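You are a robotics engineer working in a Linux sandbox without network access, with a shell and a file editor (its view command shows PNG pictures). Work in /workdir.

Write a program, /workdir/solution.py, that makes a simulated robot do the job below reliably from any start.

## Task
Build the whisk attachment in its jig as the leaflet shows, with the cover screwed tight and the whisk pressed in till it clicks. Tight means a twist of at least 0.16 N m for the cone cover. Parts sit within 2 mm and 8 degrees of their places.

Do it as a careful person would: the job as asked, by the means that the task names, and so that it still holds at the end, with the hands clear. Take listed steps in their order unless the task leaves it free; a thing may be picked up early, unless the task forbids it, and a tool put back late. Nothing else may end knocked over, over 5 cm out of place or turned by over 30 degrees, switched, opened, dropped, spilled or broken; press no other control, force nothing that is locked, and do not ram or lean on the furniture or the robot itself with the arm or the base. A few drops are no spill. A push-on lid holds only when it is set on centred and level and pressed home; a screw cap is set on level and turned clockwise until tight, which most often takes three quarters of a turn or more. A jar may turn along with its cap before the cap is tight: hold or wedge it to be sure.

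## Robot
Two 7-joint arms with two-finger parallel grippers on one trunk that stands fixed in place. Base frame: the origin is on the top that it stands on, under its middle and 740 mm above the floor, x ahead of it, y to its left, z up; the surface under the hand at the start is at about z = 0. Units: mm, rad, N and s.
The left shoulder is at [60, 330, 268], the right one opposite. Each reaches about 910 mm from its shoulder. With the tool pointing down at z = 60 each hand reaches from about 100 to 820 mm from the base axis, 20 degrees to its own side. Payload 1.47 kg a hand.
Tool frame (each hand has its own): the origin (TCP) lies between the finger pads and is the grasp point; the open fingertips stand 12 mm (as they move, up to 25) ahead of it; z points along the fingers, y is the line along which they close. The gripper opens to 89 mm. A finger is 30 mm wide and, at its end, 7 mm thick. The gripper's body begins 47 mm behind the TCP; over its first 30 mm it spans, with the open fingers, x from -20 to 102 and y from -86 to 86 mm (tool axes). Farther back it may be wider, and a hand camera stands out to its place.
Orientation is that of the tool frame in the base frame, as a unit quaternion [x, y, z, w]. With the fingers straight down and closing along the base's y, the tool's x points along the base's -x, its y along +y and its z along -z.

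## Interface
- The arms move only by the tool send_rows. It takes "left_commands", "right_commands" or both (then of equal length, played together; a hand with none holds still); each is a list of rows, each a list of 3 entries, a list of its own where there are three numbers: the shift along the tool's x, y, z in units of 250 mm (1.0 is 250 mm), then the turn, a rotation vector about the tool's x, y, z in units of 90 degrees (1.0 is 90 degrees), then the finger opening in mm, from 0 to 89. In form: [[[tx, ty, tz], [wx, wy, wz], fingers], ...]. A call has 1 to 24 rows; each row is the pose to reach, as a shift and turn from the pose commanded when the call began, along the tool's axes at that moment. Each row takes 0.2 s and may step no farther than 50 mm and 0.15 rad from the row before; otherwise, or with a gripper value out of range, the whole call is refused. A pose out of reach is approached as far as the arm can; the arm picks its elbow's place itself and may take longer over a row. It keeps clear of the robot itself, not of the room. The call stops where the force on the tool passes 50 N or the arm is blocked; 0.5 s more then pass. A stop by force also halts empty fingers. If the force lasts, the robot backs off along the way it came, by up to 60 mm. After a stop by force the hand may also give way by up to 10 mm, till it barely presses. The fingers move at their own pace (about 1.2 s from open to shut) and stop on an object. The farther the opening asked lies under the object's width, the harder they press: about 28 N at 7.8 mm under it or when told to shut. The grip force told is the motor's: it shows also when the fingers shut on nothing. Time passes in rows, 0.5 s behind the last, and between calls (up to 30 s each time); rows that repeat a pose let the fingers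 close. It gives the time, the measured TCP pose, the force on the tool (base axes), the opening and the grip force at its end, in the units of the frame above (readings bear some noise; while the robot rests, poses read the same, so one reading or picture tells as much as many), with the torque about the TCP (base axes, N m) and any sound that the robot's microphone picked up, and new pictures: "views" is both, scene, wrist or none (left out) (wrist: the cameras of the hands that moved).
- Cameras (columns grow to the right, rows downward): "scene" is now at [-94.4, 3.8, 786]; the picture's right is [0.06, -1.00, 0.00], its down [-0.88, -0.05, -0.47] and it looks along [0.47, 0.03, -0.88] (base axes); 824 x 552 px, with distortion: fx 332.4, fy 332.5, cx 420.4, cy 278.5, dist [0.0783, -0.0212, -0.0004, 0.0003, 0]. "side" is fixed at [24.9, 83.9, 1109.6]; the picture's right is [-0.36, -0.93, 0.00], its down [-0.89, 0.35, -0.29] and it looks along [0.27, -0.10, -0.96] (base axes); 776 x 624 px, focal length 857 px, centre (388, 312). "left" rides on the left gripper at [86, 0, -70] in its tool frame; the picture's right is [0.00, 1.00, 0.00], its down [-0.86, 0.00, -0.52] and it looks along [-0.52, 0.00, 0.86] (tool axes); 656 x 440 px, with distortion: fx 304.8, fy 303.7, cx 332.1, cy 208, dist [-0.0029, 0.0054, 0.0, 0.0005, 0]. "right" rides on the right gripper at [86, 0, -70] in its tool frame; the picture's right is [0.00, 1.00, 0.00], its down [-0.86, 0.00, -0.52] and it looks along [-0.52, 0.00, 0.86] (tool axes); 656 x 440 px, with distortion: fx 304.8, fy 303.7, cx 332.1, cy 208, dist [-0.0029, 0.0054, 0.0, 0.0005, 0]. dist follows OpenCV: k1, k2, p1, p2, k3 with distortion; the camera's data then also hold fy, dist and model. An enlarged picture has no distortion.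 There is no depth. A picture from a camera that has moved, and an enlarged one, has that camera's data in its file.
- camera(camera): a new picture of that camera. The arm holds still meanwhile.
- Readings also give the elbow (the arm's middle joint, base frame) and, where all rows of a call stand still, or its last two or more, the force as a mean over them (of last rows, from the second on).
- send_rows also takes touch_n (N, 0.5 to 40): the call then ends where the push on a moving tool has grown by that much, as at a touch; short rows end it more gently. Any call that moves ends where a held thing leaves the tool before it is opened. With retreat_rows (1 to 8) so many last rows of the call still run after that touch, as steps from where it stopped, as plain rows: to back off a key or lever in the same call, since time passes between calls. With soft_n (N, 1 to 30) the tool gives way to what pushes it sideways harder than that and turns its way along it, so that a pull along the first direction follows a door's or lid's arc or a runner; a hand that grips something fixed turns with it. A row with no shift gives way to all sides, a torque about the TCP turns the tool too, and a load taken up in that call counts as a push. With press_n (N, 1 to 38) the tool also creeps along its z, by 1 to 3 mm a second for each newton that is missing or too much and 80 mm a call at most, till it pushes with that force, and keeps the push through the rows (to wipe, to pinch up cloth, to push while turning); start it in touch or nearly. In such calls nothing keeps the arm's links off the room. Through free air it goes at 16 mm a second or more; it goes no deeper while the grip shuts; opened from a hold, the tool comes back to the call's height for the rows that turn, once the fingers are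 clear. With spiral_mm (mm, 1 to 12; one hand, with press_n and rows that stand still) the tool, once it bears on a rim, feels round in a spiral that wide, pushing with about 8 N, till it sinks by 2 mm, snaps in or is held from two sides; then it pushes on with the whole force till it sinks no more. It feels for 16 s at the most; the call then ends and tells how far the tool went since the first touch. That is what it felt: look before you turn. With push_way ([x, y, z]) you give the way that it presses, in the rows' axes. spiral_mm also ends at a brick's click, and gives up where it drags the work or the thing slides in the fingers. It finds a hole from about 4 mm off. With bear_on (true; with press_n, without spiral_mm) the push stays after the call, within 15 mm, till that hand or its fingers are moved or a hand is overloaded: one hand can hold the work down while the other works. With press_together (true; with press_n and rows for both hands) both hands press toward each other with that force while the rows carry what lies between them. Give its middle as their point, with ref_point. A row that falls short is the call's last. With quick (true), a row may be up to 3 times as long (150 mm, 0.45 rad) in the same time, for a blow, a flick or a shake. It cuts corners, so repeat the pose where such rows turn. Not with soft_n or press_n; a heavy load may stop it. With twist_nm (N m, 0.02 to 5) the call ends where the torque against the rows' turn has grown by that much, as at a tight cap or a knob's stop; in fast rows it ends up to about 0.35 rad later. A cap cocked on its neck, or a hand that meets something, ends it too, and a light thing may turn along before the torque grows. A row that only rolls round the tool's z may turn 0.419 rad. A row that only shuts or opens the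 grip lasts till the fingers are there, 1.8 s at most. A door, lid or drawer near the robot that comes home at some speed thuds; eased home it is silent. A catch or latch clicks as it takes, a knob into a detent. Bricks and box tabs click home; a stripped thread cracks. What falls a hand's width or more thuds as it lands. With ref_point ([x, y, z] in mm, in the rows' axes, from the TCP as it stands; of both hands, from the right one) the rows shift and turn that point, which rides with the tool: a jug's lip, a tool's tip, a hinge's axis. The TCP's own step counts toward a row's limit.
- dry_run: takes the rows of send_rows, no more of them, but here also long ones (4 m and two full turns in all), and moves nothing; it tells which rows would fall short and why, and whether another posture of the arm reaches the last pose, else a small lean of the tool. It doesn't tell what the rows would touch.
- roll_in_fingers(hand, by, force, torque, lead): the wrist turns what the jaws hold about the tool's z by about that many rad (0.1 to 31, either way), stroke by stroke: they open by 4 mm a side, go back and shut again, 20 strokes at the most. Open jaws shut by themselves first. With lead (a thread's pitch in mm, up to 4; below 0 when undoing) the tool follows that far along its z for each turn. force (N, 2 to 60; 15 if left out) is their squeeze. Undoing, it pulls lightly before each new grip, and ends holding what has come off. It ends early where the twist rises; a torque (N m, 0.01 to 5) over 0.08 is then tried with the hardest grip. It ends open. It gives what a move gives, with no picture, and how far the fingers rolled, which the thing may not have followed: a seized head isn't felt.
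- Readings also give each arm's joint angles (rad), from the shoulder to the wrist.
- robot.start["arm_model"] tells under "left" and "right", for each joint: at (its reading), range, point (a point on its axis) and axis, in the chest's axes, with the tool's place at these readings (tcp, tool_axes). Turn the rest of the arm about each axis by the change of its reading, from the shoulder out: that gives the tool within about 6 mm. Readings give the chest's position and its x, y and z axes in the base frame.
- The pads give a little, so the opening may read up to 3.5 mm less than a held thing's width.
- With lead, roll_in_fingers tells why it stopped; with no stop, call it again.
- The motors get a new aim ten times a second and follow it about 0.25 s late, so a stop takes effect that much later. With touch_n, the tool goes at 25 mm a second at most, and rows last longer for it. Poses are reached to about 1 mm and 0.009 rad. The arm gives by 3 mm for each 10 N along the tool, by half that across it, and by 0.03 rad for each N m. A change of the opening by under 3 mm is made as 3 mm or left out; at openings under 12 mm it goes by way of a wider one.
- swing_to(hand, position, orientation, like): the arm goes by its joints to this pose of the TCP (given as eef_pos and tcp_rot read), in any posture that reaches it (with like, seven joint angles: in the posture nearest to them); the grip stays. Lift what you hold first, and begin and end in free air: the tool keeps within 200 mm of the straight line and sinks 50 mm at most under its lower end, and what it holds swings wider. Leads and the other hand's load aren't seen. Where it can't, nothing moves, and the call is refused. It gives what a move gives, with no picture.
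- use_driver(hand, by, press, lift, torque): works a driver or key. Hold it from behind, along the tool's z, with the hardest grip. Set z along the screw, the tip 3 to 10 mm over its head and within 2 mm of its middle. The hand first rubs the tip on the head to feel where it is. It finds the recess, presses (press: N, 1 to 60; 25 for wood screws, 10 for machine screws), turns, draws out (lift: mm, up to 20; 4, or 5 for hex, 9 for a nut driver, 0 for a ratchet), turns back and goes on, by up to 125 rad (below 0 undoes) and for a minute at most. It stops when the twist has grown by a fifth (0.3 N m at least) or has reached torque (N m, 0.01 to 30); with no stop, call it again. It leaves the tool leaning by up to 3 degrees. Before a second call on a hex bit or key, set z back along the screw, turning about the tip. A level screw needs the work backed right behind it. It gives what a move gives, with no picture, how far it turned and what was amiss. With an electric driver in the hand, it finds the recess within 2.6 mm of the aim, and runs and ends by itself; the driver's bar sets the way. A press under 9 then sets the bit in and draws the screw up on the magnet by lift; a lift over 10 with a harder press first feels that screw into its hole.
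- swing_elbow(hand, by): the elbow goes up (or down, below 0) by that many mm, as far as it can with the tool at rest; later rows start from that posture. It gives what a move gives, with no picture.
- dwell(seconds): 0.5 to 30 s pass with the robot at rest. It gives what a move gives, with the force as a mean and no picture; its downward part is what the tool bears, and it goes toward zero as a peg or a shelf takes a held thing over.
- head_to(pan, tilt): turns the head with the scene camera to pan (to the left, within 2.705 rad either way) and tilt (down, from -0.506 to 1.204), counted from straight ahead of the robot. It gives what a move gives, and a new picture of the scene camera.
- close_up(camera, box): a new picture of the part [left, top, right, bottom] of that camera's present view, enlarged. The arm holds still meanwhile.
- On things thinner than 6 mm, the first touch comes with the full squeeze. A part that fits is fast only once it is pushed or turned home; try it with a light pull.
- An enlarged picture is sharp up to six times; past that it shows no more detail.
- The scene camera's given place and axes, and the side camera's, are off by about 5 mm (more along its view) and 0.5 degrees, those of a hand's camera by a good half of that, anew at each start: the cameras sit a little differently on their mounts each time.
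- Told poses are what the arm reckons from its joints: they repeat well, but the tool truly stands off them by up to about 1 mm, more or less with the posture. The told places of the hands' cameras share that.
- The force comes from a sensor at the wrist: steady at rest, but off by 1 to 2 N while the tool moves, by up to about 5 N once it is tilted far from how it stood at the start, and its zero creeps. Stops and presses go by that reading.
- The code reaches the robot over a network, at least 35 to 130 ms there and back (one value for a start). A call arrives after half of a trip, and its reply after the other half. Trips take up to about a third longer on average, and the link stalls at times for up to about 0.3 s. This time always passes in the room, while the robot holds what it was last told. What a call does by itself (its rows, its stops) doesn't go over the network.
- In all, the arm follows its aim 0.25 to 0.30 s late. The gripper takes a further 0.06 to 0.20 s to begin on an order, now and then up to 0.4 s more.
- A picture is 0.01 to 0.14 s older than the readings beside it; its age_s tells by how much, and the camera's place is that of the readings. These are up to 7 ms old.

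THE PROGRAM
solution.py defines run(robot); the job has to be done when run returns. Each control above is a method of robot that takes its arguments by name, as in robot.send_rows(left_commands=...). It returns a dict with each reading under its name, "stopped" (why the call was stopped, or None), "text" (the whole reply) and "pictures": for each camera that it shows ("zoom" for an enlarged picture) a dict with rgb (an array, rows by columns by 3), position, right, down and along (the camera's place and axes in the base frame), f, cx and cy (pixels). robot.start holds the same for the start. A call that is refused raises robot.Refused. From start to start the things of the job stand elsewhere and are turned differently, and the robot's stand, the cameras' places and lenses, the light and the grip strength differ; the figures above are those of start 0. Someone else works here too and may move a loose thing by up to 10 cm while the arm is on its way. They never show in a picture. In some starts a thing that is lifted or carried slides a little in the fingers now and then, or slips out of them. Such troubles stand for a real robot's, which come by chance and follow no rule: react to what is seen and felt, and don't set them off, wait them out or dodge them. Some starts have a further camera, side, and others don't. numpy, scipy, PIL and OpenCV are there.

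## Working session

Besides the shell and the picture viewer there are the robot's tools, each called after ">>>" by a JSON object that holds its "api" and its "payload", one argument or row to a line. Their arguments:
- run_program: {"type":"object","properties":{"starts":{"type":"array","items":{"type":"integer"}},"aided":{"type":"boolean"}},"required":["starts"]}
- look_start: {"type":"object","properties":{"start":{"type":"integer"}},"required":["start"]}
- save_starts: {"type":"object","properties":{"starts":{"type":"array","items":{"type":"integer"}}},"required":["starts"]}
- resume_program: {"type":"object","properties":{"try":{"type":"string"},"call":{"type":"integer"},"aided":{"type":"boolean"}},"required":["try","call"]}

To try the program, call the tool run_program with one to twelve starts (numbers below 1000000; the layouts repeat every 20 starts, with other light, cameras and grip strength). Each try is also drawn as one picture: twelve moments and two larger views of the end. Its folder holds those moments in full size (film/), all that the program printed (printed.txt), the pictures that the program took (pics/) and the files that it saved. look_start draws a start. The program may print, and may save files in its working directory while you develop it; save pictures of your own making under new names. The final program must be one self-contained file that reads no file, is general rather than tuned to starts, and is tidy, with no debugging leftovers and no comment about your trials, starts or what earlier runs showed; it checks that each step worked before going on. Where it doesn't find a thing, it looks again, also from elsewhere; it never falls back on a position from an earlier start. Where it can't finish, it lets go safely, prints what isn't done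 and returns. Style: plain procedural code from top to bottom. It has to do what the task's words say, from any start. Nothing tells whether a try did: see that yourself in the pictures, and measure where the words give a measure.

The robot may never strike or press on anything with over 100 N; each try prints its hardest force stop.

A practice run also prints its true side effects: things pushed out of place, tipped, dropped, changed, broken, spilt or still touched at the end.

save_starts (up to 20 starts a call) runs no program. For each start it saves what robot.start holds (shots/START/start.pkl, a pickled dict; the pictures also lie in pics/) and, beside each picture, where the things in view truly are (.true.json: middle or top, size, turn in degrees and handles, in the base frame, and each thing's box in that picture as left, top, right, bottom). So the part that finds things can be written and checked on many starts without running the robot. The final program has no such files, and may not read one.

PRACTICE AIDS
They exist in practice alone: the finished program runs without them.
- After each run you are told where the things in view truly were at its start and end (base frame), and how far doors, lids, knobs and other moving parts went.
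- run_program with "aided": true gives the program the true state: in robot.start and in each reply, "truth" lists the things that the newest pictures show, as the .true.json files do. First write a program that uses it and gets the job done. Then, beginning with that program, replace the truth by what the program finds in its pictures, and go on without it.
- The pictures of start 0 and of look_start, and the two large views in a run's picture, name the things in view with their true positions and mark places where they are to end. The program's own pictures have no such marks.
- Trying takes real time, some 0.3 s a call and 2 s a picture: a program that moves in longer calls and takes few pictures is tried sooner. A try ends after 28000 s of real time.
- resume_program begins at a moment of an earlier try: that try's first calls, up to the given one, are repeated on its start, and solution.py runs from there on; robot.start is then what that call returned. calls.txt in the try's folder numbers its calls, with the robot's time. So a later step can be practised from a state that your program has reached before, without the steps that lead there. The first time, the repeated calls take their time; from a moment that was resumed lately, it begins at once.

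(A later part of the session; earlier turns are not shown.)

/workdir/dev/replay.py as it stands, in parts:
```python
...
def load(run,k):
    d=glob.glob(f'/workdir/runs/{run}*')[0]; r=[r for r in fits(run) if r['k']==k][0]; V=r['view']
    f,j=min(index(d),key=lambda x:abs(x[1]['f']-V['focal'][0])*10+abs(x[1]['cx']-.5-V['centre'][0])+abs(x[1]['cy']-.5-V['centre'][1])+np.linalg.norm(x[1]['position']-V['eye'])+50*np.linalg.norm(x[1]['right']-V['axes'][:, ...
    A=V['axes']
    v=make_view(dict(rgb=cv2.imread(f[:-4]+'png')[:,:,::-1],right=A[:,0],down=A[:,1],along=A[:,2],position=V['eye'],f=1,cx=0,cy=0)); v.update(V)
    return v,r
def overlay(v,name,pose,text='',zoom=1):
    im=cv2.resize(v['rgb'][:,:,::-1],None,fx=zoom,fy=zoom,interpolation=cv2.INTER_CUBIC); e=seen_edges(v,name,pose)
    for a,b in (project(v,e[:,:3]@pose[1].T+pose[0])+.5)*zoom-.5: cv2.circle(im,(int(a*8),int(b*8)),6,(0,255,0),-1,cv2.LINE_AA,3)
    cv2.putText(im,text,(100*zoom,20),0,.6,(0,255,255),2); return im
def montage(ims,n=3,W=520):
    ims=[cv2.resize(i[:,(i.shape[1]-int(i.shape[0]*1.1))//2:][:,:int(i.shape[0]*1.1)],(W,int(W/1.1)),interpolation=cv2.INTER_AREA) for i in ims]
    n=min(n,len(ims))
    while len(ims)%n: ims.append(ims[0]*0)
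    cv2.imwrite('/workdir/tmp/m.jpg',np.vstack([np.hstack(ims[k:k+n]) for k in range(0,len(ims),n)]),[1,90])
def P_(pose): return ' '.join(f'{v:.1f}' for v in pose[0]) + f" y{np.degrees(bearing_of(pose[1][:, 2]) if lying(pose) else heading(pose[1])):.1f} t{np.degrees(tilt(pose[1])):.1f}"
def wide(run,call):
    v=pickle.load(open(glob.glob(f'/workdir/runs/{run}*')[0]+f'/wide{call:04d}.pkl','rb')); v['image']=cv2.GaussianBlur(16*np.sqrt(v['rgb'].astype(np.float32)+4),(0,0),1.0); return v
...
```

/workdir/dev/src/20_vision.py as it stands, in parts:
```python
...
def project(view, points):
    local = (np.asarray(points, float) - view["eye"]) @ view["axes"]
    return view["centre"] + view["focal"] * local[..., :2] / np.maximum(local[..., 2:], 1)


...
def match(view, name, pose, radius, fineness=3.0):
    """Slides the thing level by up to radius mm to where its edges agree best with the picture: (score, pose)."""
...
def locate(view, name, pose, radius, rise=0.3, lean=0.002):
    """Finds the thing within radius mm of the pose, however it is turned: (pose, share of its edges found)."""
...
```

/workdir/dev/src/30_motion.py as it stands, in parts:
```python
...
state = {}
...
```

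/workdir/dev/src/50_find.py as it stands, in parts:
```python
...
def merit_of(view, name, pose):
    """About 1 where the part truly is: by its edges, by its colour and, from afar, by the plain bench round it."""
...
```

```bash
cd /workdir; sed -n 300,600p dev/src/60_steps.py; cat dev/debug.py dev/story.sh dev/lg.sh
```

```text
             "planet": ["sun pinion", "carrier"], "ring gear": ["planet"], "spindle": ["planet"]}.get(name, ["spindle"])
    return [thing for thing in state["fitted"] if thing["name"] in names]


def measure_mates(robot, hand):
    """Measures anew, in one picture, what the held part is to go on."""
    held = state[hand]["held"]
    things, jig = mates(held["name"]), state[hand]["jig"]
    if not things:
        view = dict(hand_view(robot, hand, jig[0], 70), solids=[(held["name"], held_pose(hand))])
        pose, share = locate(view, "jig", jig, 2)
        state[hand]["jig"] = pose if share > 0.5 else jig
        return
    top = along(things[0]["pose"], PARTS[things[0]["name"]]["height"] * 0.7)
    view = hand_view(robot, hand, np.r_[jig[0][:2], top[2]], 34)
    for thing in things:
        view["solids"] = [(other["name"], other["pose"]) for other in state["fitted"] if other is not thing]
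        view["solids"].append((held["name"], held_pose(hand)))
        guess = (np.r_[thing["pose"][0][:2], PARTS[thing["name"]]["seat"]], spin(heading(thing["pose"][1])))
        pose, share = locate(view, thing["name"], guess, 3, rise=1.5)
        if share > 0.35:
            thing["pose"] = pose


def mean_angle(angles, folds):
    return np.angle(np.exp(1j * folds * np.array(angles)).sum()) / folds


def place_of(hand, name):
    """Where the part goes: the middle of its underside, and the heading it needs (None, if any will do)."""
    jig, seat = state[hand]["jig"], PARTS[name]["seat"]
    if name == "cup":
        return np.r_[jig[0][:2], seat], heading(jig[1]) + QUARTER
    poses = [thing["pose"] for thing in mates(name)]
    if name == "planet":
        sun, carrier = poses
        taken = [thing["pose"][0][:2] for thing in state["fitted"] if thing["name"] == "planet"]
        pins = [(carrier[0] + carrier[1] @ spot)[:2] for spot in PIN_SPOTS]
        pin = min((pin for pin in pins if all(np.linalg.norm(pin - spot) > 8 for spot in taken)),
                  key=lambda pin: abs(wrap(bearing_of(pin - carrier[0][:2]) - heading(jig[1]) - 1)))
        return np.r_[pin, seat], 2 * bearing_of(pin - sun[0][:2]) - heading(sun[1]) + TURN / 24
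    middle = np.mean([along(pose, PARTS[thing["name"]]["height"]) for pose, thing in zip(poses, mates(name))], 0)
    angles = [bearing_of(pose[0] - middle) for pose in poses]
    turn = None
    if name == "ring gear":
        turn = mean_angle([angle + (heading(pose[1]) - angle) / 3 for angle, pose in zip(angles, poses)], 36)
    if name == "spindle":
        turn = mean_angle(angles, 3)
    return np.r_[middle[:2], seat], turn


def fitting_yaw(hand, name, spot, turn, near):
    """The hand's yaw for fitting the held part, as near as can be to the given one."""
    if turn is None:
        return near
    now = heading(tool_axes([0, 0, 0, 0, upright_lean(hand)]) @ state[hand]["held"]["pose"][1])
    yaws = wrist_yaws(hand, spot, turn - now, TURN / PARTS[name]["folds"])
    if name == "planet":
        slant = np.abs(wrap(yaws - bearing_of(spot - last_fitted("carrier")["pose"][0]), TURN / 2))
        yaws = yaws[np.abs(slant - np.radians(50)) <= np.radians(15.1)]
    return yaws[np.abs(yaws - near).argmin()]


def line_up(robot, hand, turned):
    """Brings the held part beside its place, measures both, and takes it over the place.  The hand stands so much
    turned from its easiest yaw.  Gives its pose with the part seated."""
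    name, width = state[hand]["held"]["name"], reading(hand, "width")
    spot, turn = place_of(hand, name)
    yaw = fitting_yaw(hand, name, spot, turn, easy_yaw(hand, spot) + SIDE[hand] * turned)
    back = spin(yaw) @ [max(35, PARTS[name]["radius"] + 16), 0, 0]
    look = carrying(hand, np.r_[spot[:2], stack_top() + 12] + back, yaw, 0)
    travel(robot, hand, lifted_clear(hand, look, width, 6))
    check_held(robot, hand)
    if abs(upright_lean(hand)) > 0.2:
        raise Trouble(f"the {name} has tipped in the fingers")
    measure_mates(robot, hand)
    spot, turn = place_of(hand, name)
    lean = upright_lean(hand) if abs(upright_lean(hand)) > 0.06 else 0
    seated = carrying(hand, spot, fitting_yaw(hand, name, spot, turn, yaw), lean)
    over = raised(seated, stack_top() + 4 - spot[2])
    stopped = move(robot, hand, [np.r_[over[:2], here(hand)[2], over[3:]], over], step=20, rest=2)
    if stopped:
        raise Trouble(stopped)
    return seated


def lower(robot, hand, seated):
    """Lowers the held part into its place, feeling for the way in where it catches.  Says whether it went in."""
    part = PARTS[state[hand]["held"]["name"]]
    goal = raised(seated, part.get("release", part["seat"] - 1.5) - part["seat"])
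    depth = seated[2] + part.get("release", part.get("thread", part["seat"])) - part["seat"] + 1.8
    move(robot, hand, [goal], step=3, touch_n=7)
    if here(hand)[2] > depth:
        send(robot, hand, still(state[hand]["opening"], 4), press_n=8, spiral_mm=2)
    if here(hand)[2] > depth:
        move(robot, hand, [np.r_[here(hand)[:2], goal[2:]]], step=3, touch_n=7)
    return here(hand)[2] <= depth


def look_at_fitted(robot, hand, name, pose):
    """Looks with the empty hand, from a second side if need be, for the part at this pose on the jig.
    Gives where it is (None, if it isn't there) and whether that is its place."""
    top, seen = max(stack_top(), pose[0][2] + PARTS[name]["height"]), None
    nearest = here(hand)[3] if np.linalg.norm(here(hand)[:2] - pose[0][:2]) < 60 else easy_yaw(hand, pose[0])
    for yaw in (nearest, nearest + np.sign(easy_yaw(hand, pose[0]) + SIDE[hand] - nearest)):
        look = np.r_[pose[0][:2], top + 40, yaw, 0] + np.r_[spin(yaw) @ [38, 0, 0], 0, 0]
        if np.linalg.norm(here(hand)[:2] - pose[0][:2]) < 60:
            move(robot, hand, [raised(here(hand), look[2] - here(hand)[2]), look], step=25, rest=2)
        else:
            travel(robot, hand, look, OPEN)
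        view = part_view(robot, hand, name, pose, 6)
        for rise in (0, 5):
            found, share = locate(view, name, (pose[0] + rise * UP, pose[1]), 3, rise=3, lean=0.03)
            if share > 0.5 and abs(found[0][2] - pose[0][2] - 0.6) < 2 and tilt(found[1]) < 0.11:
                return found, True
            if share > 0.6:
                seen = found
        if seen is None and name != "cup":
            merit, found = search_closely(view, name, [pose[0]], 10)
            seen = found if merit > 0.6 and tilt(found[1]) < 1.15 else None
    return seen, False


def press_seal(robot, hand):
    """Pushes the seal down the spindle with a fingertip on either side of it."""
    seal, spindle, opening = PARTS["seal"], last_fitted("spindle"), 14.5
    spot = along(spindle["pose"], PARTS["spindle"]["height"])
    home = np.r_[spot[:2], seal["seat"] + seal["height"] + tip_reach(opening), here(hand)[3], 0]
    move(robot, hand, [raised(here(hand), home[2] + 17 - here(hand)[2])], step=10)
    move(robot, hand, [raised(home, 17)], opening, rest=3)
    move(robot, hand, [raised(home, -2.5)], step=2, touch_n=10)
    move(robot, hand, [raised(here(hand), 10)], step=5)
    send(robot, hand, still(30))


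def fit_part(robot, hand):
    """Fits the held part and checks that it sits; where it doesn't, it is taken up and tried from another side."""
    name = state[hand]["held"]["name"]
    part = PARTS[name]
    for turned in (0, 0.7, -0.6, 1.4):
        seated = line_up(robot, hand, turned)
        if lower(robot, hand, seated):
            released, (position, rotation) = here(hand), held_pose(hand)
            height = position[2] if name == "cover" else part["seat"]
            let_go(robot, hand)
            if name == "seal":
                press_seal(robot, hand)
            found, sits = look_at_fitted(robot, hand, name, (np.r_[position[:2], height], spin(heading(rotation))))
            if sits:
                note_fitted(name, found)
                return
            if found is None:
                raise Trouble(f"the {name} isn't in its place")
            again = released + np.r_[middle_of(name, found) - middle_of(name, (position, rotation)), 0, 0]
            if lying(found):
                yaws = wrist_yaws(hand, position, bearing_of(found[1][:, 2]), TURN / 2)
                again[3] = yaws[np.abs(yaws - again[3]).argmin()]
            move(robot, hand, [np.r_[again[:2], here(hand)[2], again[3:]]], part["width"] + 7, step=20, rest=2)
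            move(robot, hand, [again], step=4, touch_n=3)
            grip(robot, hand, name, found, part["hold"], part["width"])
        move(robot, hand, [lifted_clear(hand, here(hand), reading(hand, "width"), 6)], step=5)
    raise Trouble(f"the {name} doesn't go in")


def sits_already(robot, name):
    """Whether a part that isn't on the bench has got into its place."""
    hand = nearer_hand(state["jig"][0])
    spot, turn = place_of(hand, name)
    park(robot, OTHER[hand])
    found, sits = look_at_fitted(robot, hand, name, (np.r_[spot[:2], PARTS[name].get("thread", spot[2])], spin(turn or 0)))
    if sits:
        note_fitted(name, found)
    return sits


def twist_on(robot, hand, zero):
    """Turns the held cover on in small steps while the twist is rising.  Says whether it got tight."""
    for _ in range(5):
        roll(robot, hand, 0.08, 0.04, SHUT, press_n=5)
        if reading(hand, "wrist_torque")[2] - zero >= TIGHT:
            return True
    return False


def screw_cover(robot):
    """Turns the cover clockwise, stroke by stroke, until it is tight, and looks whether it is down."""
    hand = min(SIDE, key=lambda hand: np.linalg.norm(here(hand)[:2] - state["jig"][0][:2]))
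    cover, part = last_fitted("cover"), PARTS["cover"]
    spot, opening, tight = cover["pose"][0], part["width"] + 9, False
    start = azimuth(hand, spot) + np.radians(168 * SIDE[hand] + 145)
    park(robot, OTHER[hand])
    for stroke in range(8):
        height = max(part["seat"], part["thread"] - THREAD_LEAD * state["turned"] / TURN)
        pose = np.r_[spot[:2], height + part["hold"] + tip_reach(part["width"]), start, 0]
        if stroke:
            move(robot, hand, [np.r_[pose[:3], here(hand)[3], 0]], opening)
            roll(robot, hand, here(hand)[3] - start, 0.41, opening)
        else:
            travel(robot, hand, raised(pose, 50), opening)
        if move(robot, hand, [pose], step=5, touch_n=4, rest=1) and here(hand)[2] > pose[2] + 2:
            raise Trouble("the fingers met something on the way to the cover")
        zero = reading(hand, "wrist_torque")[2]
        send(robot, hand, still(SHUT))
        angle, rate = (5.0, 0.4) if state["turned"] < 6 else (3.5, 0.15)
        stopped = roll(robot, hand, angle, rate, SHUT, press_n=5, twist_nm=0.15)
        tight = (stopped or reading(hand, "wrist_torque")[2] - zero > 0.1) and twist_on(robot, hand, zero)
        state["turned"] += start - here(hand)[3]
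        send(robot, hand, still(opening))
        if tight:
            break
    found, sits = look_at_fitted(robot, hand, "cover", (np.r_[spot[:2], part["seat"]], np.eye(3)))
    if not (tight and sits):
        raise Trouble("the cover isn't screwed down tight")
    cover["pose"], state["tight"] = found, True


def press(robot, hand, force):
    """Pushes straight down with that force.  Says whether a click was heard."""
    way = (-UP @ measured_frame(hand)[1]).tolist()
    send(robot, hand, still(state[hand]["opening"], 6), press_n=force, push_way=way)
    return any(sound in str(state["readings"].get("heard")) for sound in ("snap", "click"))


def insert_whisk(robot, hand):
    """Stands the held whisk in the spindle and presses on it until it clicks, or slides in the fingers."""
    spot = place_of(hand, "whisk")[0]
    for yaw in whisk_yaws(hand):
        beside = np.r_[spot[:2], stack_top() + 10] + spin(yaw) @ [45, 55 * SIDE[hand], 0]
        look = carrying(hand, beside, yaw, upright_lean(hand))
        if in_reach(robot, hand, look, SHUT):
            break
    else:
        raise Trouble("the hand can't hold the whisk over the spindle")
    for _ in range(3):
        travel(robot, hand, look)
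        check_held(robot, hand)
        if not 1.1 < upright_lean(hand) < 1.7:
            raise Trouble("the whisk has tipped in the fingers")
        measure_mates(robot, hand)
        seated = carrying(hand, place_of(hand, "whisk")[0], yaw, upright_lean(hand))
        move(robot, hand, [raised(seated, 22), raised(seated, 15)], step=20, rest=2)
        move(robot, hand, [raised(seated, -4)], step=2, touch_n=3)
        if here(hand)[2] > seated[2] + 5:
            way = (-UP @ measured_frame(hand)[1]).tolist()
            send(robot, hand, still(SHUT, 4), press_n=8, spiral_mm=3, push_way=way)
            move(robot, hand, [np.r_[here(hand)[:2], seated[2] - 4, seated[3:]]], step=2, touch_n=3)
        if here(hand)[2] < seated[2] + 5:
            break
        move(robot, hand, [raised(here(hand), 12)], step=4)
    else:
        raise Trouble("the whisk doesn't go in")
    touching, (position, rotation) = here(hand), held_pose(hand)
    for force in (14, 20, 23, 26, 30):
        state["clicked"] = press(robot, hand, force)
        if state["clicked"] or here(hand)[2] < touching[2] - 4:
            break
    pose = (np.r_[position[:2], PARTS["whisk"]["seat"]], spin(heading(rotation)))
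    state["fitted"].append(dict(name="whisk", pose=pose))
    state[hand]["held"] = None
    move(robot, hand, [np.r_[touching[:2], here(hand)[2] + 1, touching[3:]]], 40, rest=3)
    move(robot, hand, [here(hand) - np.r_[75 * tool_axes(here(hand))[:, 2], 0, 0]], step=15, rest=2)
    found, share = locate(part_view(robot, hand, "whisk", pose, 4), "whisk", pose, 3, rise=3, lean=0.03)
    if share < 0.5 or abs(found[0][2] - pose[0][2]) > 4 or tilt(found[1]) > 0.12:
        state["fitted"].pop()
        state["clicked"] = False
        raise Trouble("the whisk doesn't stand in the spindle")
    last_fitted("whisk")["pose"] = found


def press_whisk_from_above(robot):
    """Takes the top of the whisk's balloon between the fingertips and presses on it until it clicks."""
    hand = min(SIDE, key=lambda hand: np.linalg.norm(here(hand)[:2] - state["jig"][0][:2]))
    spot = place_of(hand, "whisk")[0]
    top = np.r_[spot + UP * (PARTS["whisk"]["height"] + tip_reach(16)), easy_yaw(hand, spot), 0]
    park(robot, OTHER[hand])
    travel(robot, hand, raised(top, 15), 16)
    move(robot, hand, [raised(top, -12)], step=2, touch_n=3)
    state["clicked"] = any(press(robot, hand, force) for force in (14, 22, 28, 34))
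    move(robot, hand, [raised(top, 25)], step=5)
    if not state["clicked"]:
        raise Trouble("the whisk didn't click")

# ======== dev wrapper
import pickle, time, base64, traceback
_log = open('log.txt', 'w', buffering=1); _n = [0]; _rec = []; _quiet = [0]
def L(*a):
    print(f'[{_n[0]}]', *[np.round(x, 2).tolist() if isinstance(x, (np.ndarray, float)) else x for x in a], file=_log)
def P_(pose): return ' '.join(f'{v:.1f}' for v in pose[0]) + f" y{np.degrees(bearing_of(pose[1][:, 2]) if lying(pose) else heading(pose[1])):.1f} t{np.degrees(tilt(pose[1])):.1f}"
class _Rob:
    def __init__(s, r): s._r = r; s.start = r.start; s.Refused = r.Refused
    def __getattr__(s, k):
        def f(**kw):
            _n[0] += 1
            try: r = (k == 'send_rows' and '_inject' in globals() and _inject(s._r, kw)) or getattr(s._r, k)(**kw)
            except s.Refused as e:
                L('REFUSED', k, str(e)[:300]); raise
            if k == 'dry_run': L('dry', r["text"][:420].replace('hand would fall short','').replace('no clear posture reaches the last pose from here','NP'))
            elif k not in ('close_up', 'camera'):
                h = kw.get('hand') or ('left' if 'left_commands' in kw else 'right')
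                extra = [l for l in r['text'].split('\n') if not l.startswith(('time_s', 'left_', 'right_', 'chest', 'head pan')) and 'joints allow' not in l]
                extra = ' | '.join(extra).replace("the force on the tool changed by as much as was asked; the commanded pose now lies on the row's line, as far along as the tool got", 'TOUCH')
                m = measured_pose_of(r, h)
                L(k[:4], h[0], r['time_s'], *r[h + '_eef_pos'], m, 'F', *r[h + '_wrist_force'], 'T', r[h + '_wrist_torque'][2], 'q', *[round(x, 1) for x in r[h + '_joint angles']], 'g', r[h + '_grasp_force'], 'w', r[h + '_width'], ' '.join(f'{a[:5]}={b}' for a, b in kw.items() if isinstance(b, (int, float))), extra)
            return r
        return f
def measured_pose_of(r, h):
    a = Rotation.from_quat(r[h + '_tcp_rot']).as_matrix()
    return f"y{np.degrees(np.arctan2(-a[0,1],a[1,1])):.1f} l{np.degrees(np.arctan2(a[2,0],-a[2,2])):.1f}"
_make_view = make_view
def make_view(picture, position=None):
    v = _make_view(picture, position); v['call'] = _n[0]; return v
_k = [0]
def _show(view, name, pose, out, share, a=(), k={}, tag='fit'):
    _k[0] += 1
    L('  ' + tag, _k[0], name, P_(out), 's', float(share))
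    im = view['rgb'][:, :, ::-1].copy()
    e = seen_edges(view, name, out)
    if len(e):
        for u, v in project(view, e[:, :3] @ out[1].T + out[0]): cv2.circle(im, (int(u * 8), int(v * 8)), 6, (0, 255, 0), -1, cv2.LINE_AA, 3)
    cv2.putText(im, f'{_k[0]} c{_n[0]} {name} {share:.2f}', (100, 20), 0, 0.6, (0, 255, 255), 2)
    cv2.imwrite(f'fit{_k[0]:03d}.jpg', im)
    _rec.append(dict(k=_k[0], name=name, pose=pose, out=out, share=share, a=a, kw=k, view={q: view[q] for q in ('eye', 'axes', 'focal', 'centre', 'call', 'fingers', 'solids', 'bench') if q in view}))
_fit = fit
def fit(view, name, pose, *a, **k):
    out, share = _fit(view, name, pose, *a, **k)
    if not _quiet[0] and view['rgb'].shape[1] < 2000: _show(view, name, pose, out, share, a, k)
    return out, share
_search = search
def search(view, name, spot, radius, slant):
    _quiet[0] += 1
    try: merit, pose = _search(view, name, spot, radius, slant)
    finally: _quiet[0] -= 1
    if view['rgb'].shape[1] < 2000: _show(view, name, pose, pose, merit, (spot, radius, slant), {}, 'srch')
    return merit, pose
_search_whisk = search_whisk
def search_whisk(view, *a):
    merit, pose = _search_whisk(view, *a)
    if view['rgb'].shape[1] < 2000: L('  srchw', P_(pose), float(merit))
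    return merit, pose
_note_parts = note_parts
def note_parts(view, flat, free):
    t0 = time.process_time(); had = len(state['loose'])
    _note_parts(view, flat, free)
    im = view['rgb'][:, :, ::-1].copy()
    for t in state['loose']:
        e = seen_edges(view, t['name'], t['pose'])
        for u, v in project(view, e[:, :3] @ t['pose'][1].T + t['pose'][0]): cv2.circle(im, (int(u * 8), int(v * 8)), 5, (0, 255, 0), -1, cv2.LINE_AA, 3)
        cv2.putText(im, t['name'], tuple(int(x) for x in project(view, t['pose'][0]) + [15, 25]), 0, 0.7, (0, 255, 255), 2)
    cv2.imwrite(f'wide{_n[0]:04d}.jpg', im, [1, 80])
    pickle.dump(dict({q: w for q, w in view.items() if q not in ('image', 'fields')}, state={k: v for k, v in state.items() if k not in ('readings', 'plain')}, had=had), open(f'wide{_n[0]:04d}.pkl', 'wb'))
    L('NOTED', f'{time.process_time() - t0:.0f}s', '; '.join(f"{t['name']} {t['pose'][0][0]:.0f} {t['pose'][0][1]:.0f}" + ('' if upright(t['pose']) else f" T{np.degrees(tilt(t['pose'][1])):.0f}") for t in state['loose'][had:]), 'MISSING', missing_parts())
def _traced(name):
    inner = globals()[name]
    def outer(*a, **k):
        L('>>', name, *[x['name'] if isinstance(x, dict) else x for x in a[1:] if isinstance(x, (str, dict, float, int))])
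        return inner(*a, **k)
    globals()[name] = outer
for _f in 'survey look_around look_closely press_seal take put_down line_up screw_cover insert_whisk press_whisk_from_above sits_already finish'.split(): _traced(_f)
def mark(tag):
    L('MARK', tag)
    pickle.dump({k: ({q: w for q, w in v.items() if q != 'pictures'} if k == 'readings' else np.uint8(np.minimum(v, 255)) if k == 'plain' else v) for k, v in state.items()}, open(f'state_{_n[0]}.pkl', 'wb'))
_next_step = next_step; _stuck = []
class _GiveUp(Exception): pass
def next_step(robot):
    try: _next_step(robot)
    except (Trouble, robot.Refused) as e:
        L('TROUBLE', str(e)[:300]); mark('trouble'); _stuck.append(len(state['fitted']))
        if 'nowhere' in str(e) or _stuck[-5:] == _stuck[-1:] * 5: raise _GiveUp()
        raise
    mark(f"{len(state['fitted'])} fitted")
_run = run
def run(robot):
    r = _Rob(robot)
    try:
        if RESUME:
            import zlib
            state.update(pickle.loads(zlib.decompress(base64.b64decode(RESUME[1])))); _n[0] = RESUME[0]
            globals().get('resumed', work)(r)
        else:
            _run(r)
    except _GiveUp: print('GAVE UP')
    except Exception:
        L('CRASH', traceback.format_exc()); raise
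    finally:
        pickle.dump(_rec, open('fits.pkl', 'wb'))
MOST_TROUBLES = 30
#!/bin/bash
# story.sh RUN from to : steps, troubles and best fits only
W=${W:-190} /workdir/dev/lg.sh $1 $2 $3 | sed 's/ q .* g / g /' | grep -v -E "swin|head r|MARK trouble" | awk -v m=${M:-0.5} '!/ (srch|fit) [0-9]/ || $NF>m' | awk '/dry/{n++; if(n>2) next} !/dry/{if(n>2) print "   (" n " dry)"; n=0} {print}'
#!/bin/bash
# lg.sh RUN [from-call] [to-call] : compact log; ALL=1 shows plain moves too
f=$(ls -d /workdir/runs/$1*)/log.txt
awk -v a=${2:-0} -v b=${3:-9999} '{n=substr($1,2)+0; if(n>=a&&n<=b) print}' $f | if [ -n "$ALL" ]; then cat; else grep -v "fit .* jig" | grep -v -E "^\[[0-9]+\] send .* w [0-9.]+ *$" | grep -v -E "touch=4 *$"; fi | cut -c1-${W:-230}
```

```bash
cd /workdir; ls runs | tail -15; grep -E ">>|TROUBLE|NOTED|MARK" runs/044_start164/log.txt | cut -c1-260
```

```text
041_start128
042_start128
043_start128
044_start160
044_start161
044_start162
044_start163
044_start164
044_start165
044_start167
044_start170
044_start171
044_start174
044_start175
044_start178
[0] >> survey
[32] NOTED 72s whisk 338 -181 T83; cup 345 149; cover 240 341; carrier 187 107; spindle 511 -326; planet 238 78; bush 78 -55; seal 268 22; ring gear 344 236; spacer 184 -187; planet 459 91; bearing 563 -258; planet 481 -44; sun pinion 486 24 MISSING []
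[32] >> take cup
[39] >> line_up left 0
[49] MARK 1 fitted
[49] >> take bush
[57] >> line_up right 0
[68] MARK 2 fitted
[68] >> take sun pinion
[72] TROUBLE the sun pinion isn't where it was seen
[72] MARK trouble
[72] >> survey
[85] NOTED 54s whisk 338 -181 T83; cover 240 341; carrier 187 107; spindle 511 -326; planet 238 78; seal 268 22; ring gear 344 236; spacer 184 -187; planet 459 91; bearing 563 -258; planet 481 -44; sun pinion 513 -44 T80 MISSING []
[85] >> take sun pinion
[89] TROUBLE the sun pinion isn't where it was seen
[89] MARK trouble
[89] >> survey
[101] NOTED 60s whisk 338 -181 T83; cover 240 341; carrier 187 107; spindle 511 -326; planet 238 78; seal 268 22; ring gear 344 236; spacer 184 -187; planet 459 91; bearing 563 -258; planet 481 -44 MISSING ['sun pinion']
[101] >> look_around sun pinion
[110] NOTED 20s  MISSING ['sun pinion']
[121] NOTED 13s  MISSING ['sun pinion']
[131] NOTED 49s  MISSING ['sun pinion']
[140] NOTED 58s  MISSING ['sun pinion']
[149] NOTED 16s  MISSING ['sun pinion']
[158] NOTED 11s  MISSING ['sun pinion']
[167] NOTED 20s sun pinion 619 339 MISSING []
[167] MARK 2 fitted
[167] >> take sun pinion
[171] TROUBLE the sun pinion isn't where it was seen
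[171] MARK trouble
[171] >> survey
[183] NOTED 67s whisk 338 -181 T83; cover 240 341; carrier 187 107; spindle 511 -326; planet 238 78; seal 268 22; ring gear 344 236; spacer 184 -187; planet 459 91; bearing 563 -258; planet 481 -44 MISSING ['sun pinion']
[183] >> look_around sun pinion
[192] NOTED 16s  MISSING ['sun pinion']
[203] NOTED 17s  MISSING ['sun pinion']
[214] NOTED 45s  MISSING ['sun pinion']
[223] NOTED 57s  MISSING ['sun pinion']
[232] NOTED 14s  MISSING ['sun pinion']
[241] NOTED 12s  MISSING ['sun pinion']
[250] NOTED 26s  MISSING ['sun pinion']
[259] NOTED 31s sun pinion 544 -167 MISSING []
[259] MARK 2 fitted
[259] >> take sun pinion
[261] TROUBLE the sun pinion isn't where it was seen
[261] MARK trouble
[261] >> survey
[273] NOTED 70s whisk 338 -181 T83; cover 240 341; carrier 187 107; spindle 511 -326; planet 238 78; seal 268 22; ring gear 344 236; spacer 184 -187; planet 459 91; bearing 563 -258; planet 481 -44 MISSING ['sun pinion']
[273] >> look_around sun pinion
[282] NOTED 16s  MISSING ['sun pinion']
[293] NOTED 17s  MISSING ['sun pinion']
[304] NOTED 49s  MISSING ['sun pinion']
[314] NOTED 58s  MISSING ['sun pinion']
[324] NOTED 13s  MISSING ['sun pinion']
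[333] NOTED 13s  MISSING ['sun pinion']
[342] NOTED 25s  MISSING ['sun pinion']
[351] NOTED 33s  MISSING ['sun pinion']
[351] >> take whisk
[357] >> put_down right
[364] MARK 2 fitted
[364] >> survey
[377] NOTED 67s whisk 335 -149 T83; cover 240 341; carrier 187 107; spindle 511 -326; planet 238 78; seal 268 22; ring gear 344 236; spacer 184 -187; planet 459 91; bearing 563 -258; planet 481 -44 MISSING ['sun pinion']
[377] >> look_around sun pinion
[386] NOTED 23s  MISSING ['sun pinion']
[397] NOTED 15s  MISSING ['sun pinion']
[407] NOTED 39s  MISSING ['sun pinion']
[416] NOTED 48s  MISSING ['sun pinion']
[425] NOTED 15s  MISSING ['sun pinion']
[434] NOTED 15s  MISSING ['sun pinion']
[443] NOTED 20s  MISSING ['sun pinion']
[452] NOTED 38s  MISSING ['sun pinion']
[452] TROUBLE the sun pinion is nowhere to be seen
[452] MARK trouble
```

```bash
cd /workdir; ALL=1 W=220 dev/lg.sh 044_start164 68 90; cat dev/mont.py dev/replay.py
```

```text
[68]   fit 35 bush 379.7 0.3 23.7 y154.7 t0.3 s 0.94
[68] MARK 2 fitted
[68] >> take sun pinion
[69] send r 157.4 329.0 -458.5 323.6 y-74.5 l-0.1 F 0.1 0.1 -0.1 T -0.01 q -2.3 1.0 2.4 2.3 -0.6 1.7 -1.6 g 0.2 w 29.6  
[70] send r 158.3 330.2 -459.3 319.1 y-74.5 l-0.1 F 0.1 -0.1 -0.1 T -0.01 q -2.3 1.0 2.4 2.3 -0.6 1.7 -1.6 g 0.0 w 29.6  
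[71] send l 163.0 486.2 24.1 77.3 y36.4 l-0.3 F 0.1 -0.2 0.3 T 0.0 q 0.8 0.4 -0.1 2.0 0.1 0.8 -1.9 g 0.1 w 28.3  
[72]   srch 36 sun pinion 503.6 25.4 -0.0 y25.0 t0.0 s 0.03
[72]   srch 37 sun pinion 492.8 31.3 2.6 y1.3 t31.5 s 0.14
[72]   srch 38 sun pinion 501.8 19.1 29.0 y0.0 t180.0 s 0.03
[72]   srch 39 sun pinion 509.9 14.5 13.8 y76.9 t102.6 s 0.05
[72]   srch 40 sun pinion 509.7 11.4 8.3 y77.3 t91.1 s 0.19
[72]   fit 41 sun pinion 509.5 14.4 15.1 y78.1 t103.4 s 0.25
[72]   fit 42 sun pinion 509.1 14.7 15.7 y77.7 t104.2 s 0.25
[72]   fit 43 sun pinion 490.2 31.4 4.5 y-1.6 t39.6 s 0.13
[72]   fit 44 sun pinion 489.9 30.9 4.6 y-0.7 t39.9 s 0.16
[72]   fit 45 sun pinion 511.3 12.0 8.0 y79.4 t91.8 s 0.15
[72]   fit 46 sun pinion 512.0 11.9 7.7 y81.1 t91.3 s 0.18
[72] TROUBLE the sun pinion isn't where it was seen
[72] MARK trouble
[72] >> survey
[73] send l 170.6 331.0 461.4 317.9 y74.4 l0.3 F 0.0 -0.5 -0.2 T -0.01 q 0.2 -0.7 -0.5 2.3 -0.3 1.5 -2.0 g 0.0 w 28.3  
[74] send l 171.4 329.6 460.4 320.1 y74.3 l-0.2 F 0.1 -0.4 -0.3 T -0.01 q 0.2 -0.7 -0.4 2.3 -0.3 1.5 -2.0 g 0.0 w 28.3  
[75] swin l 173.0 330.0 460.4 320.3 y74.4 l-0.1 F 0.1 -0.2 0.2 T 0.0 q 0.8 -1.0 -0.7 2.3 -0.6 1.7 -1.6 g 0.1 w 28.3  
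[76] swin r 177.9 329.7 -460.3 319.8 y-74.5 l-0.1 F 0.1 -0.1 -0.1 T 0.0 q 0.8 -1.0 -0.7 2.3 -0.6 1.7 -1.6 g 0.0 w 29.6  
[77] head r 179.1 329.7 -460.2 319.7 y-74.5 l-0.2 F 0.1 -0.1 -0.2 T 0.0 q 0.8 -1.0 -0.7 2.3 -0.6 1.7 -1.6 g 0.0 w 29.6 pan=0.0 tilt=1.09 
[84] swin l 183.5 330.3 459.9 319.7 y74.5 l0.1 F 0.1 -0.1 0.1 T 0.0 q -0.4 -0.6 -0.0 2.3 -0.0 1.4 -2.3 g 0.0 w 28.3  
[85] swin r 185.8 329.7 -460.1 319.8 y-74.7 l0.1 F 0.0 -0.2 -0.3 T 0.0 q -0.5 -0.6 0.0 2.3 0.0 1.4 -2.3 g 0.0 w 29.6  
[85] NOTED 54s whisk 338 -181 T83; cover 240 341; carrier 187 107; spindle 511 -326; planet 238 78; seal 268 22; ring gear 344 236; spacer 184 -187; planet 459 91; bearing 563 -258; planet 481 -44; sun pinion 513 -44 T80
[85] >> take sun pinion
[86] dry every row is in reach
[87] send r 221.0 497.7 -15.3 68.5 y-65.0 l-17.5 F 0.1 0.0 -0.4 T 0.0 q 0.3 0.6 0.5 1.8 -0.6 1.0 -0.9 g 0.0 w 21.6  
[88] send r 222.2 499.8 -16.1 69.6 y-65.5 l-17.0 F -0.1 -0.1 -0.2 T 0.0 q 0.3 0.6 0.5 1.8 -0.6 1.0 -0.9 g 0.1 w 21.6  
[89]   srch 47 sun pinion 493.3 -35.6 -0.0 y26.5 t0.0 s 0.19
[89]   srch 48 sun pinion 496.1 -19.1 2.5 y31.8 t30.4 s 0.18
[89]   srch 49 sun pinion 513.0 -39.1 28.9 y-128.5 t180.0 s 0.09
[89]   srch 50 sun pinion 515.5 -10.2 8.3 y-89.8 t91.1 s 0.11
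[89]   srch 51 sun pinion 516.2 -10.5 5.3 y-93.5 t80.8 s 0.09
[89]   fit 52 sun pinion 515.6 -9.2 9.9 y-91.6 t92.3 s 0.32
[89]   fit 53 sun pinion 515.9 -9.7 9.4 y-91.4 t92.3 s 0.34
[89]   fit 54 sun pinion 495.0 -19.7 3.8 y4.2 t33.0 s 0.23
[89]   fit 55 sun pinion 494.9 -19.8 3.7 y4.1 t33.4 s 0.24
[89]   fit 56 sun pinion 493.2 -35.5 -1.4 y26.7 t0.9 s 0.22
[89]   fit 57 sun pinion 493.1 -35.0 -1.2 y29.4 t0.8 s 0.21
[89] TROUBLE the sun pinion isn't where it was seen
[89] MARK trouble
[89] >> survey
[90] swin l 226.5 329.9 460.0 320.1 y74.3 l0.1 F 0.2 -0.7 -0.2 T 0.0 q 0.8 -1.0 -0.7 2.3 -0.6 1.7 -1.6 g 0.0 w 28.3  
import sys,glob,cv2,numpy as np,os
run=glob.glob(f'/workdir/runs/{sys.argv[1]}*')[0]; ks=[]
for a in sys.argv[2:]:
    ks+=list(range(int(a.split('-')[0]),int(a.split('-')[1])+1)) if '-' in a else [a if a[0]=='p' else int(a)]
if os.path.exists('/workdir/tmp/m.jpg'): os.remove('/workdir/tmp/m.jpg')
W=400 if len(ks)>6 else 520; n=4 if len(ks)>6 else 3
ims=[cv2.imread(f'{run}/fit{k:03d}.jpg' if isinstance(k,int) else glob.glob(f'{run}/pics/{int(k[1:]):03d}_*.png')[0]) for k in ks]
ims=[cv2.resize(i[:,(i.shape[1]-int(i.shape[0]*1.1))//2:][:,:int(i.shape[0]*1.1)],(W,int(W/1.1)),interpolation=cv2.INTER_AREA) for i in ims if i is not None]
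n=min(n,len(ims))
while len(ims)%n: ims.append(ims[0]*0)
cv2.imwrite('/workdir/tmp/m.jpg',np.vstack([np.hstack(ims[k:k+n]) for k in range(0,len(ims),n)]),[1,90])
import pickle,glob,cv2,json,os,numpy as np,functools,sys,time
src=''.join(open(f).read() for f in sorted(glob.glob('/workdir/dev/src/*.py'))); exec(src)
@functools.lru_cache(None)
def index(d): return [(f,json.load(open(f))) for f in glob.glob(d+'/pics/*zoom.json')]
@functools.lru_cache(None)
def fits(run): return pickle.load(open(glob.glob(f'/workdir/runs/{run}*')[0]+'/fits.pkl','rb'))
def load(run,k):
    d=glob.glob(f'/workdir/runs/{run}*')[0]; r=[r for r in fits(run) if r['k']==k][0]; V=r['view']
    f,j=min(index(d),key=lambda x:abs(x[1]['f']-V['focal'][0])*10+abs(x[1]['cx']-.5-V['centre'][0])+abs(x[1]['cy']-.5-V['centre'][1])+np.linalg.norm(x[1]['position']-V['eye'])+50*np.linalg.norm(x[1]['right']-V['axes'][:,0]))
    A=V['axes']
    v=make_view(dict(rgb=cv2.imread(f[:-4]+'png')[:,:,::-1],right=A[:,0],down=A[:,1],along=A[:,2],position=V['eye'],f=1,cx=0,cy=0)); v.update(V)
    return v,r
def overlay(v,name,pose,text='',zoom=1):
    im=cv2.resize(v['rgb'][:,:,::-1],None,fx=zoom,fy=zoom,interpolation=cv2.INTER_CUBIC); e=seen_edges(v,name,pose)
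    for a,b in (project(v,e[:,:3]@pose[1].T+pose[0])+.5)*zoom-.5: cv2.circle(im,(int(a*8),int(b*8)),6,(0,255,0),-1,cv2.LINE_AA,3)
    cv2.putText(im,text,(100*zoom,20),0,.6,(0,255,255),2); return im
def montage(ims,n=3,W=520):
    ims=[cv2.resize(i[:,(i.shape[1]-int(i.shape[0]*1.1))//2:][:,:int(i.shape[0]*1.1)],(W,int(W/1.1)),interpolation=cv2.INTER_AREA) for i in ims]
    n=min(n,len(ims))
    while len(ims)%n: ims.append(ims[0]*0)
    cv2.imwrite('/workdir/tmp/m.jpg',np.vstack([np.hstack(ims[k:k+n]) for k in range(0,len(ims),n)]),[1,90])
def P_(pose): return ' '.join(f'{v:.1f}' for v in pose[0]) + f" y{np.degrees(bearing_of(pose[1][:, 2]) if lying(pose) else heading(pose[1])):.1f} t{np.degrees(tilt(pose[1])):.1f}"
def wide(run,call):
    v=pickle.load(open(glob.glob(f'/workdir/runs/{run}*')[0]+f'/wide{call:04d}.pkl','rb')); v['image']=cv2.GaussianBlur(16*np.sqrt(v['rgb'].astype(np.float32)+4),(0,0),1.0); return v
def crop(v,name,pose,h=40,text='',size=400):
    c=middle_of(name,pose); p=project(v,c); z=size/2/(pixels_per_mm(v,c)*h); M=np.array([[z,0,size/2-z*p[0]],[0,z,size/2-z*p[1]]])
    im=cv2.warpAffine(np.ascontiguousarray(v['rgb'][:,:,::-1]),M,(size,size),flags=cv2.INTER_CUBIC); e=seen_edges(v,name,pose)
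    for a,b in project(v,e[:,:3]@pose[1].T+pose[0])@M[:,:2].T+M[:,2]: cv2.circle(im,(int(a*8),int(b*8)),6,(0,255,0),-1,cv2.LINE_AA,3)
    cv2.putText(im,text,(5,20),0,.55,(0,255,255),2); return im
def grid(ims,n=4):
    n=min(n,len(ims))
    while len(ims)%n: ims.append(ims[0]*0)
    cv2.imwrite('/workdir/tmp/m.jpg',np.vstack([np.hstack(ims[k:k+n]) for k in range(0,len(ims),n)]),[1,90])
```

```bash
cd /workdir; export OMP_NUM_THREADS=1; python - <<'E'
import cv2,numpy as np
exec(open('dev/replay.py').read())
v=wide('044_start164',85)
p=project(v,np.array([500,-30,5.]))
x,y=int(p[0]),int(p[1])
a=cv2.resize(v['rgb'][y-80:y+80,x-120:x+120,::-1],None,fx=3,fy=3,interpolation=cv2.INTER_CUBIC)
b=cv2.imread('runs/044_start164/fit050.jpg'); c=cv2.imread('runs/044_start164/fit040.jpg')
h=a.shape[0]
ims=[a]+[cv2.resize(i,(int(i.shape[1]*h/i.shape[0]),h)) for i in (b,c)]
cv2.imwrite('tmp/m.jpg',np.hstack(ims))
E
```

```text
(no output)
```

View /workdir/tmp/m.jpg

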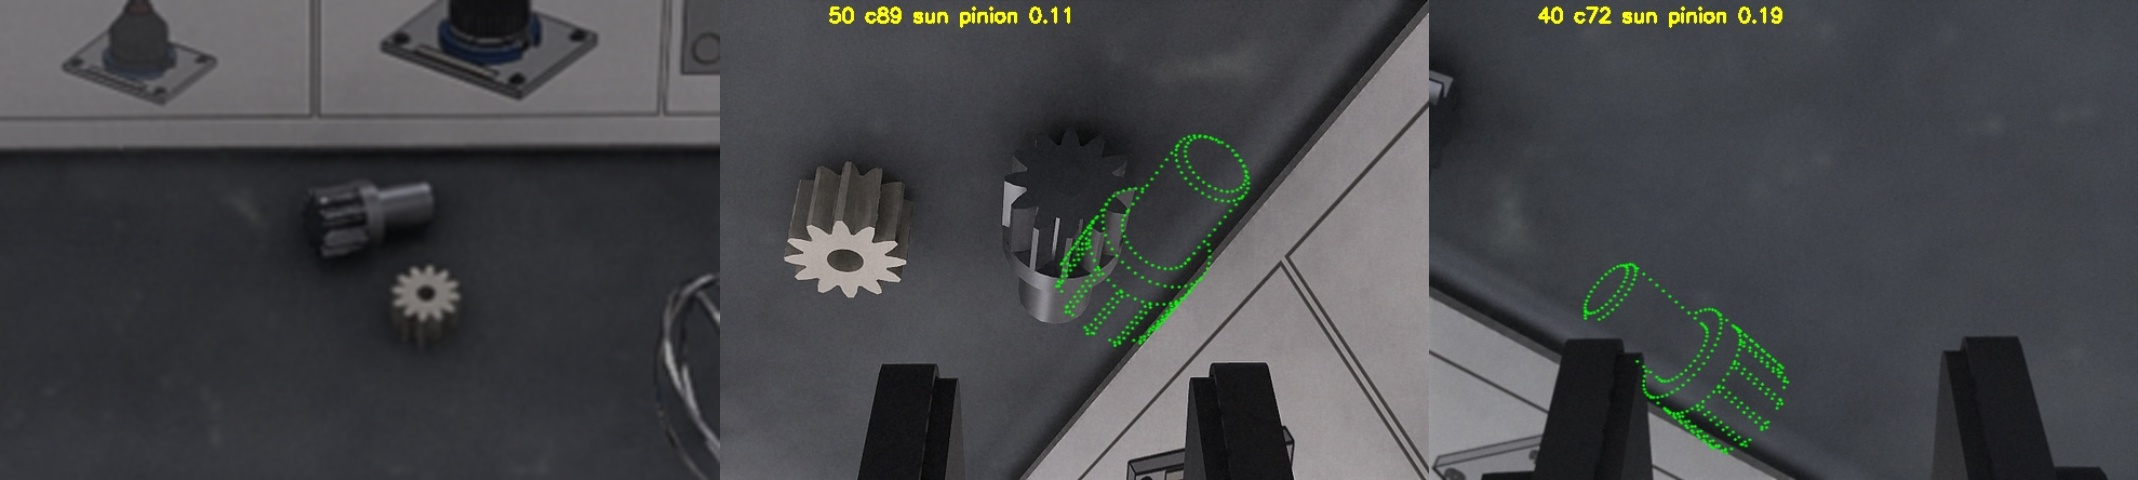

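```bash
cd /workdir; export OMP_NUM_THREADS=1; cat dev/t_close.py | head -60; cat dev/dataset.py | head -80; python - <<'E'
import cv2,numpy as np
exec(open('dev/replay.py').read())
v,r=load('044_start164',50)
print(r['a'])
w=wide('044_start164',85)
state.update(w['state'])
th=[t for t in state['loose'] if t['name']=='sun pinion'][0]
print(P_(th['pose']))
ims=[overlay(v,'sun pinion',th['pose'],'%.2f'%merit_of(v,'sun pinion',th['pose']))]
s,p=match(v,'sun pinion',th['pose'],8)
ims.append(overlay(v,'sun pinion',p,'%.2f %.2f'%(s,merit_of(v,'sun pinion',p))))
p,s=locate(v,'sun pinion',th['pose'],8,1,0.05)
print(P_(p))
ims.append(overlay(v,'sun pinion',p,'%.2f %.2f'%(s,merit_of(v,'sun pinion',p))))
montage(ims)
E
```

```text
exec(open('/workdir/dev/replay.py').read())
cases=[('034_start140',50),('034_start142',34),('034_start150',27),('034_start150',31),('034_start151',43),('034_start151',58),('034_start156',54),('034_start145',51),('034_start144',41),('034_start144',967),('034_start150',787),('034_start155',970),('034_start155',805),('034_start156',213),('034_start150',170),('034_start141',110),('034_start156',119),('034_start156',121)]
state.update(fitted=[],loose=[]); ims=[]
for run,k in cases:
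    v,r=load(run,k); name=r['name']; c=middle_of(name,r['out']); t=time.time()
    spot=np.r_[c[:2],76 if k in(119,121) else 0]
    m,p=search_closely(v,name,[spot],14); print(run,k,name,round(m,2),P_(p),round(time.time()-t,1))
    ims.append(crop(v,name,p,PARTS[name]['radius']+15,f"{run[-3:]} {k} {m:.2f} t{np.degrees(tilt(p[1])):.0f}",260))
grid(ims,6)
# collects hand pictures: inspections that were followed by a good grip (truth = best pose), and look_closely pictures
import re,glob,pickle,numpy as np
pos=[];neg=[]
for d in sorted(glob.glob('/workdir/runs/03[0-9]_start*')+glob.glob('/workdir/runs/0[4-9][0-9]_start*')):
    run=d.split('/')[-1]
    try: L=open(d+'/log.txt').read().split('\n'); F={r['k']:r for r in pickle.load(open(d+'/fits.pkl','rb'))}
    except Exception: continue
    mode=None; cur=[]
    for l in L:
        m=re.match(r'\[(\d+)\] >> (\w+) ?(.*)',l)
        if m:
            if mode=='take' and cur and m[2] in('line_up','put_down'):
                last=[k for c,k in cur if c==cur[-1][0]]; S=[k for k in last if 'bench' in F[k]['view']]
                sr=[k for k in last if len(F[k]['a'])==3 and np.ndim(F[k]['a'][0])==1]
                if sr:
                    k=max(sr,key=lambda k:F[k]['share'])
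                    if len(sr)<len(last):
                        kk=max((k for k in last if k not in sr),key=lambda k:F[k]['share'])
                        if F[k]['share']<0.7 and F[kk]['share']>0.6: k=kk
                    pos.append((run,k,F[k]['name']))
            mode=m[2]; cur=[]; continue
        if 'TROUBLE' in l: mode=None
        m=re.match(r'\[(\d+)\]   (srch|fit) (\d+) ',l)
        if m and mode=='take': cur.append((int(m[1]),int(m[3])))
        if m and mode=='look_closely' and F[int(m[3])]['share']>0.45 and m[2]=='srch': neg.append((run,int(m[3]),F[int(m[3])]['name']))
pickle.dump((pos,neg),open('/workdir/tmp/ds.pkl','wb')); print(len(pos),len(neg))
(array([506.98239094, -31.28543985,  -0.        ]), 14, 0)
512.9 -44.2 4.9 y114.7 t79.7
510.3 -45.3 4.8 y110.3 t79.9
```

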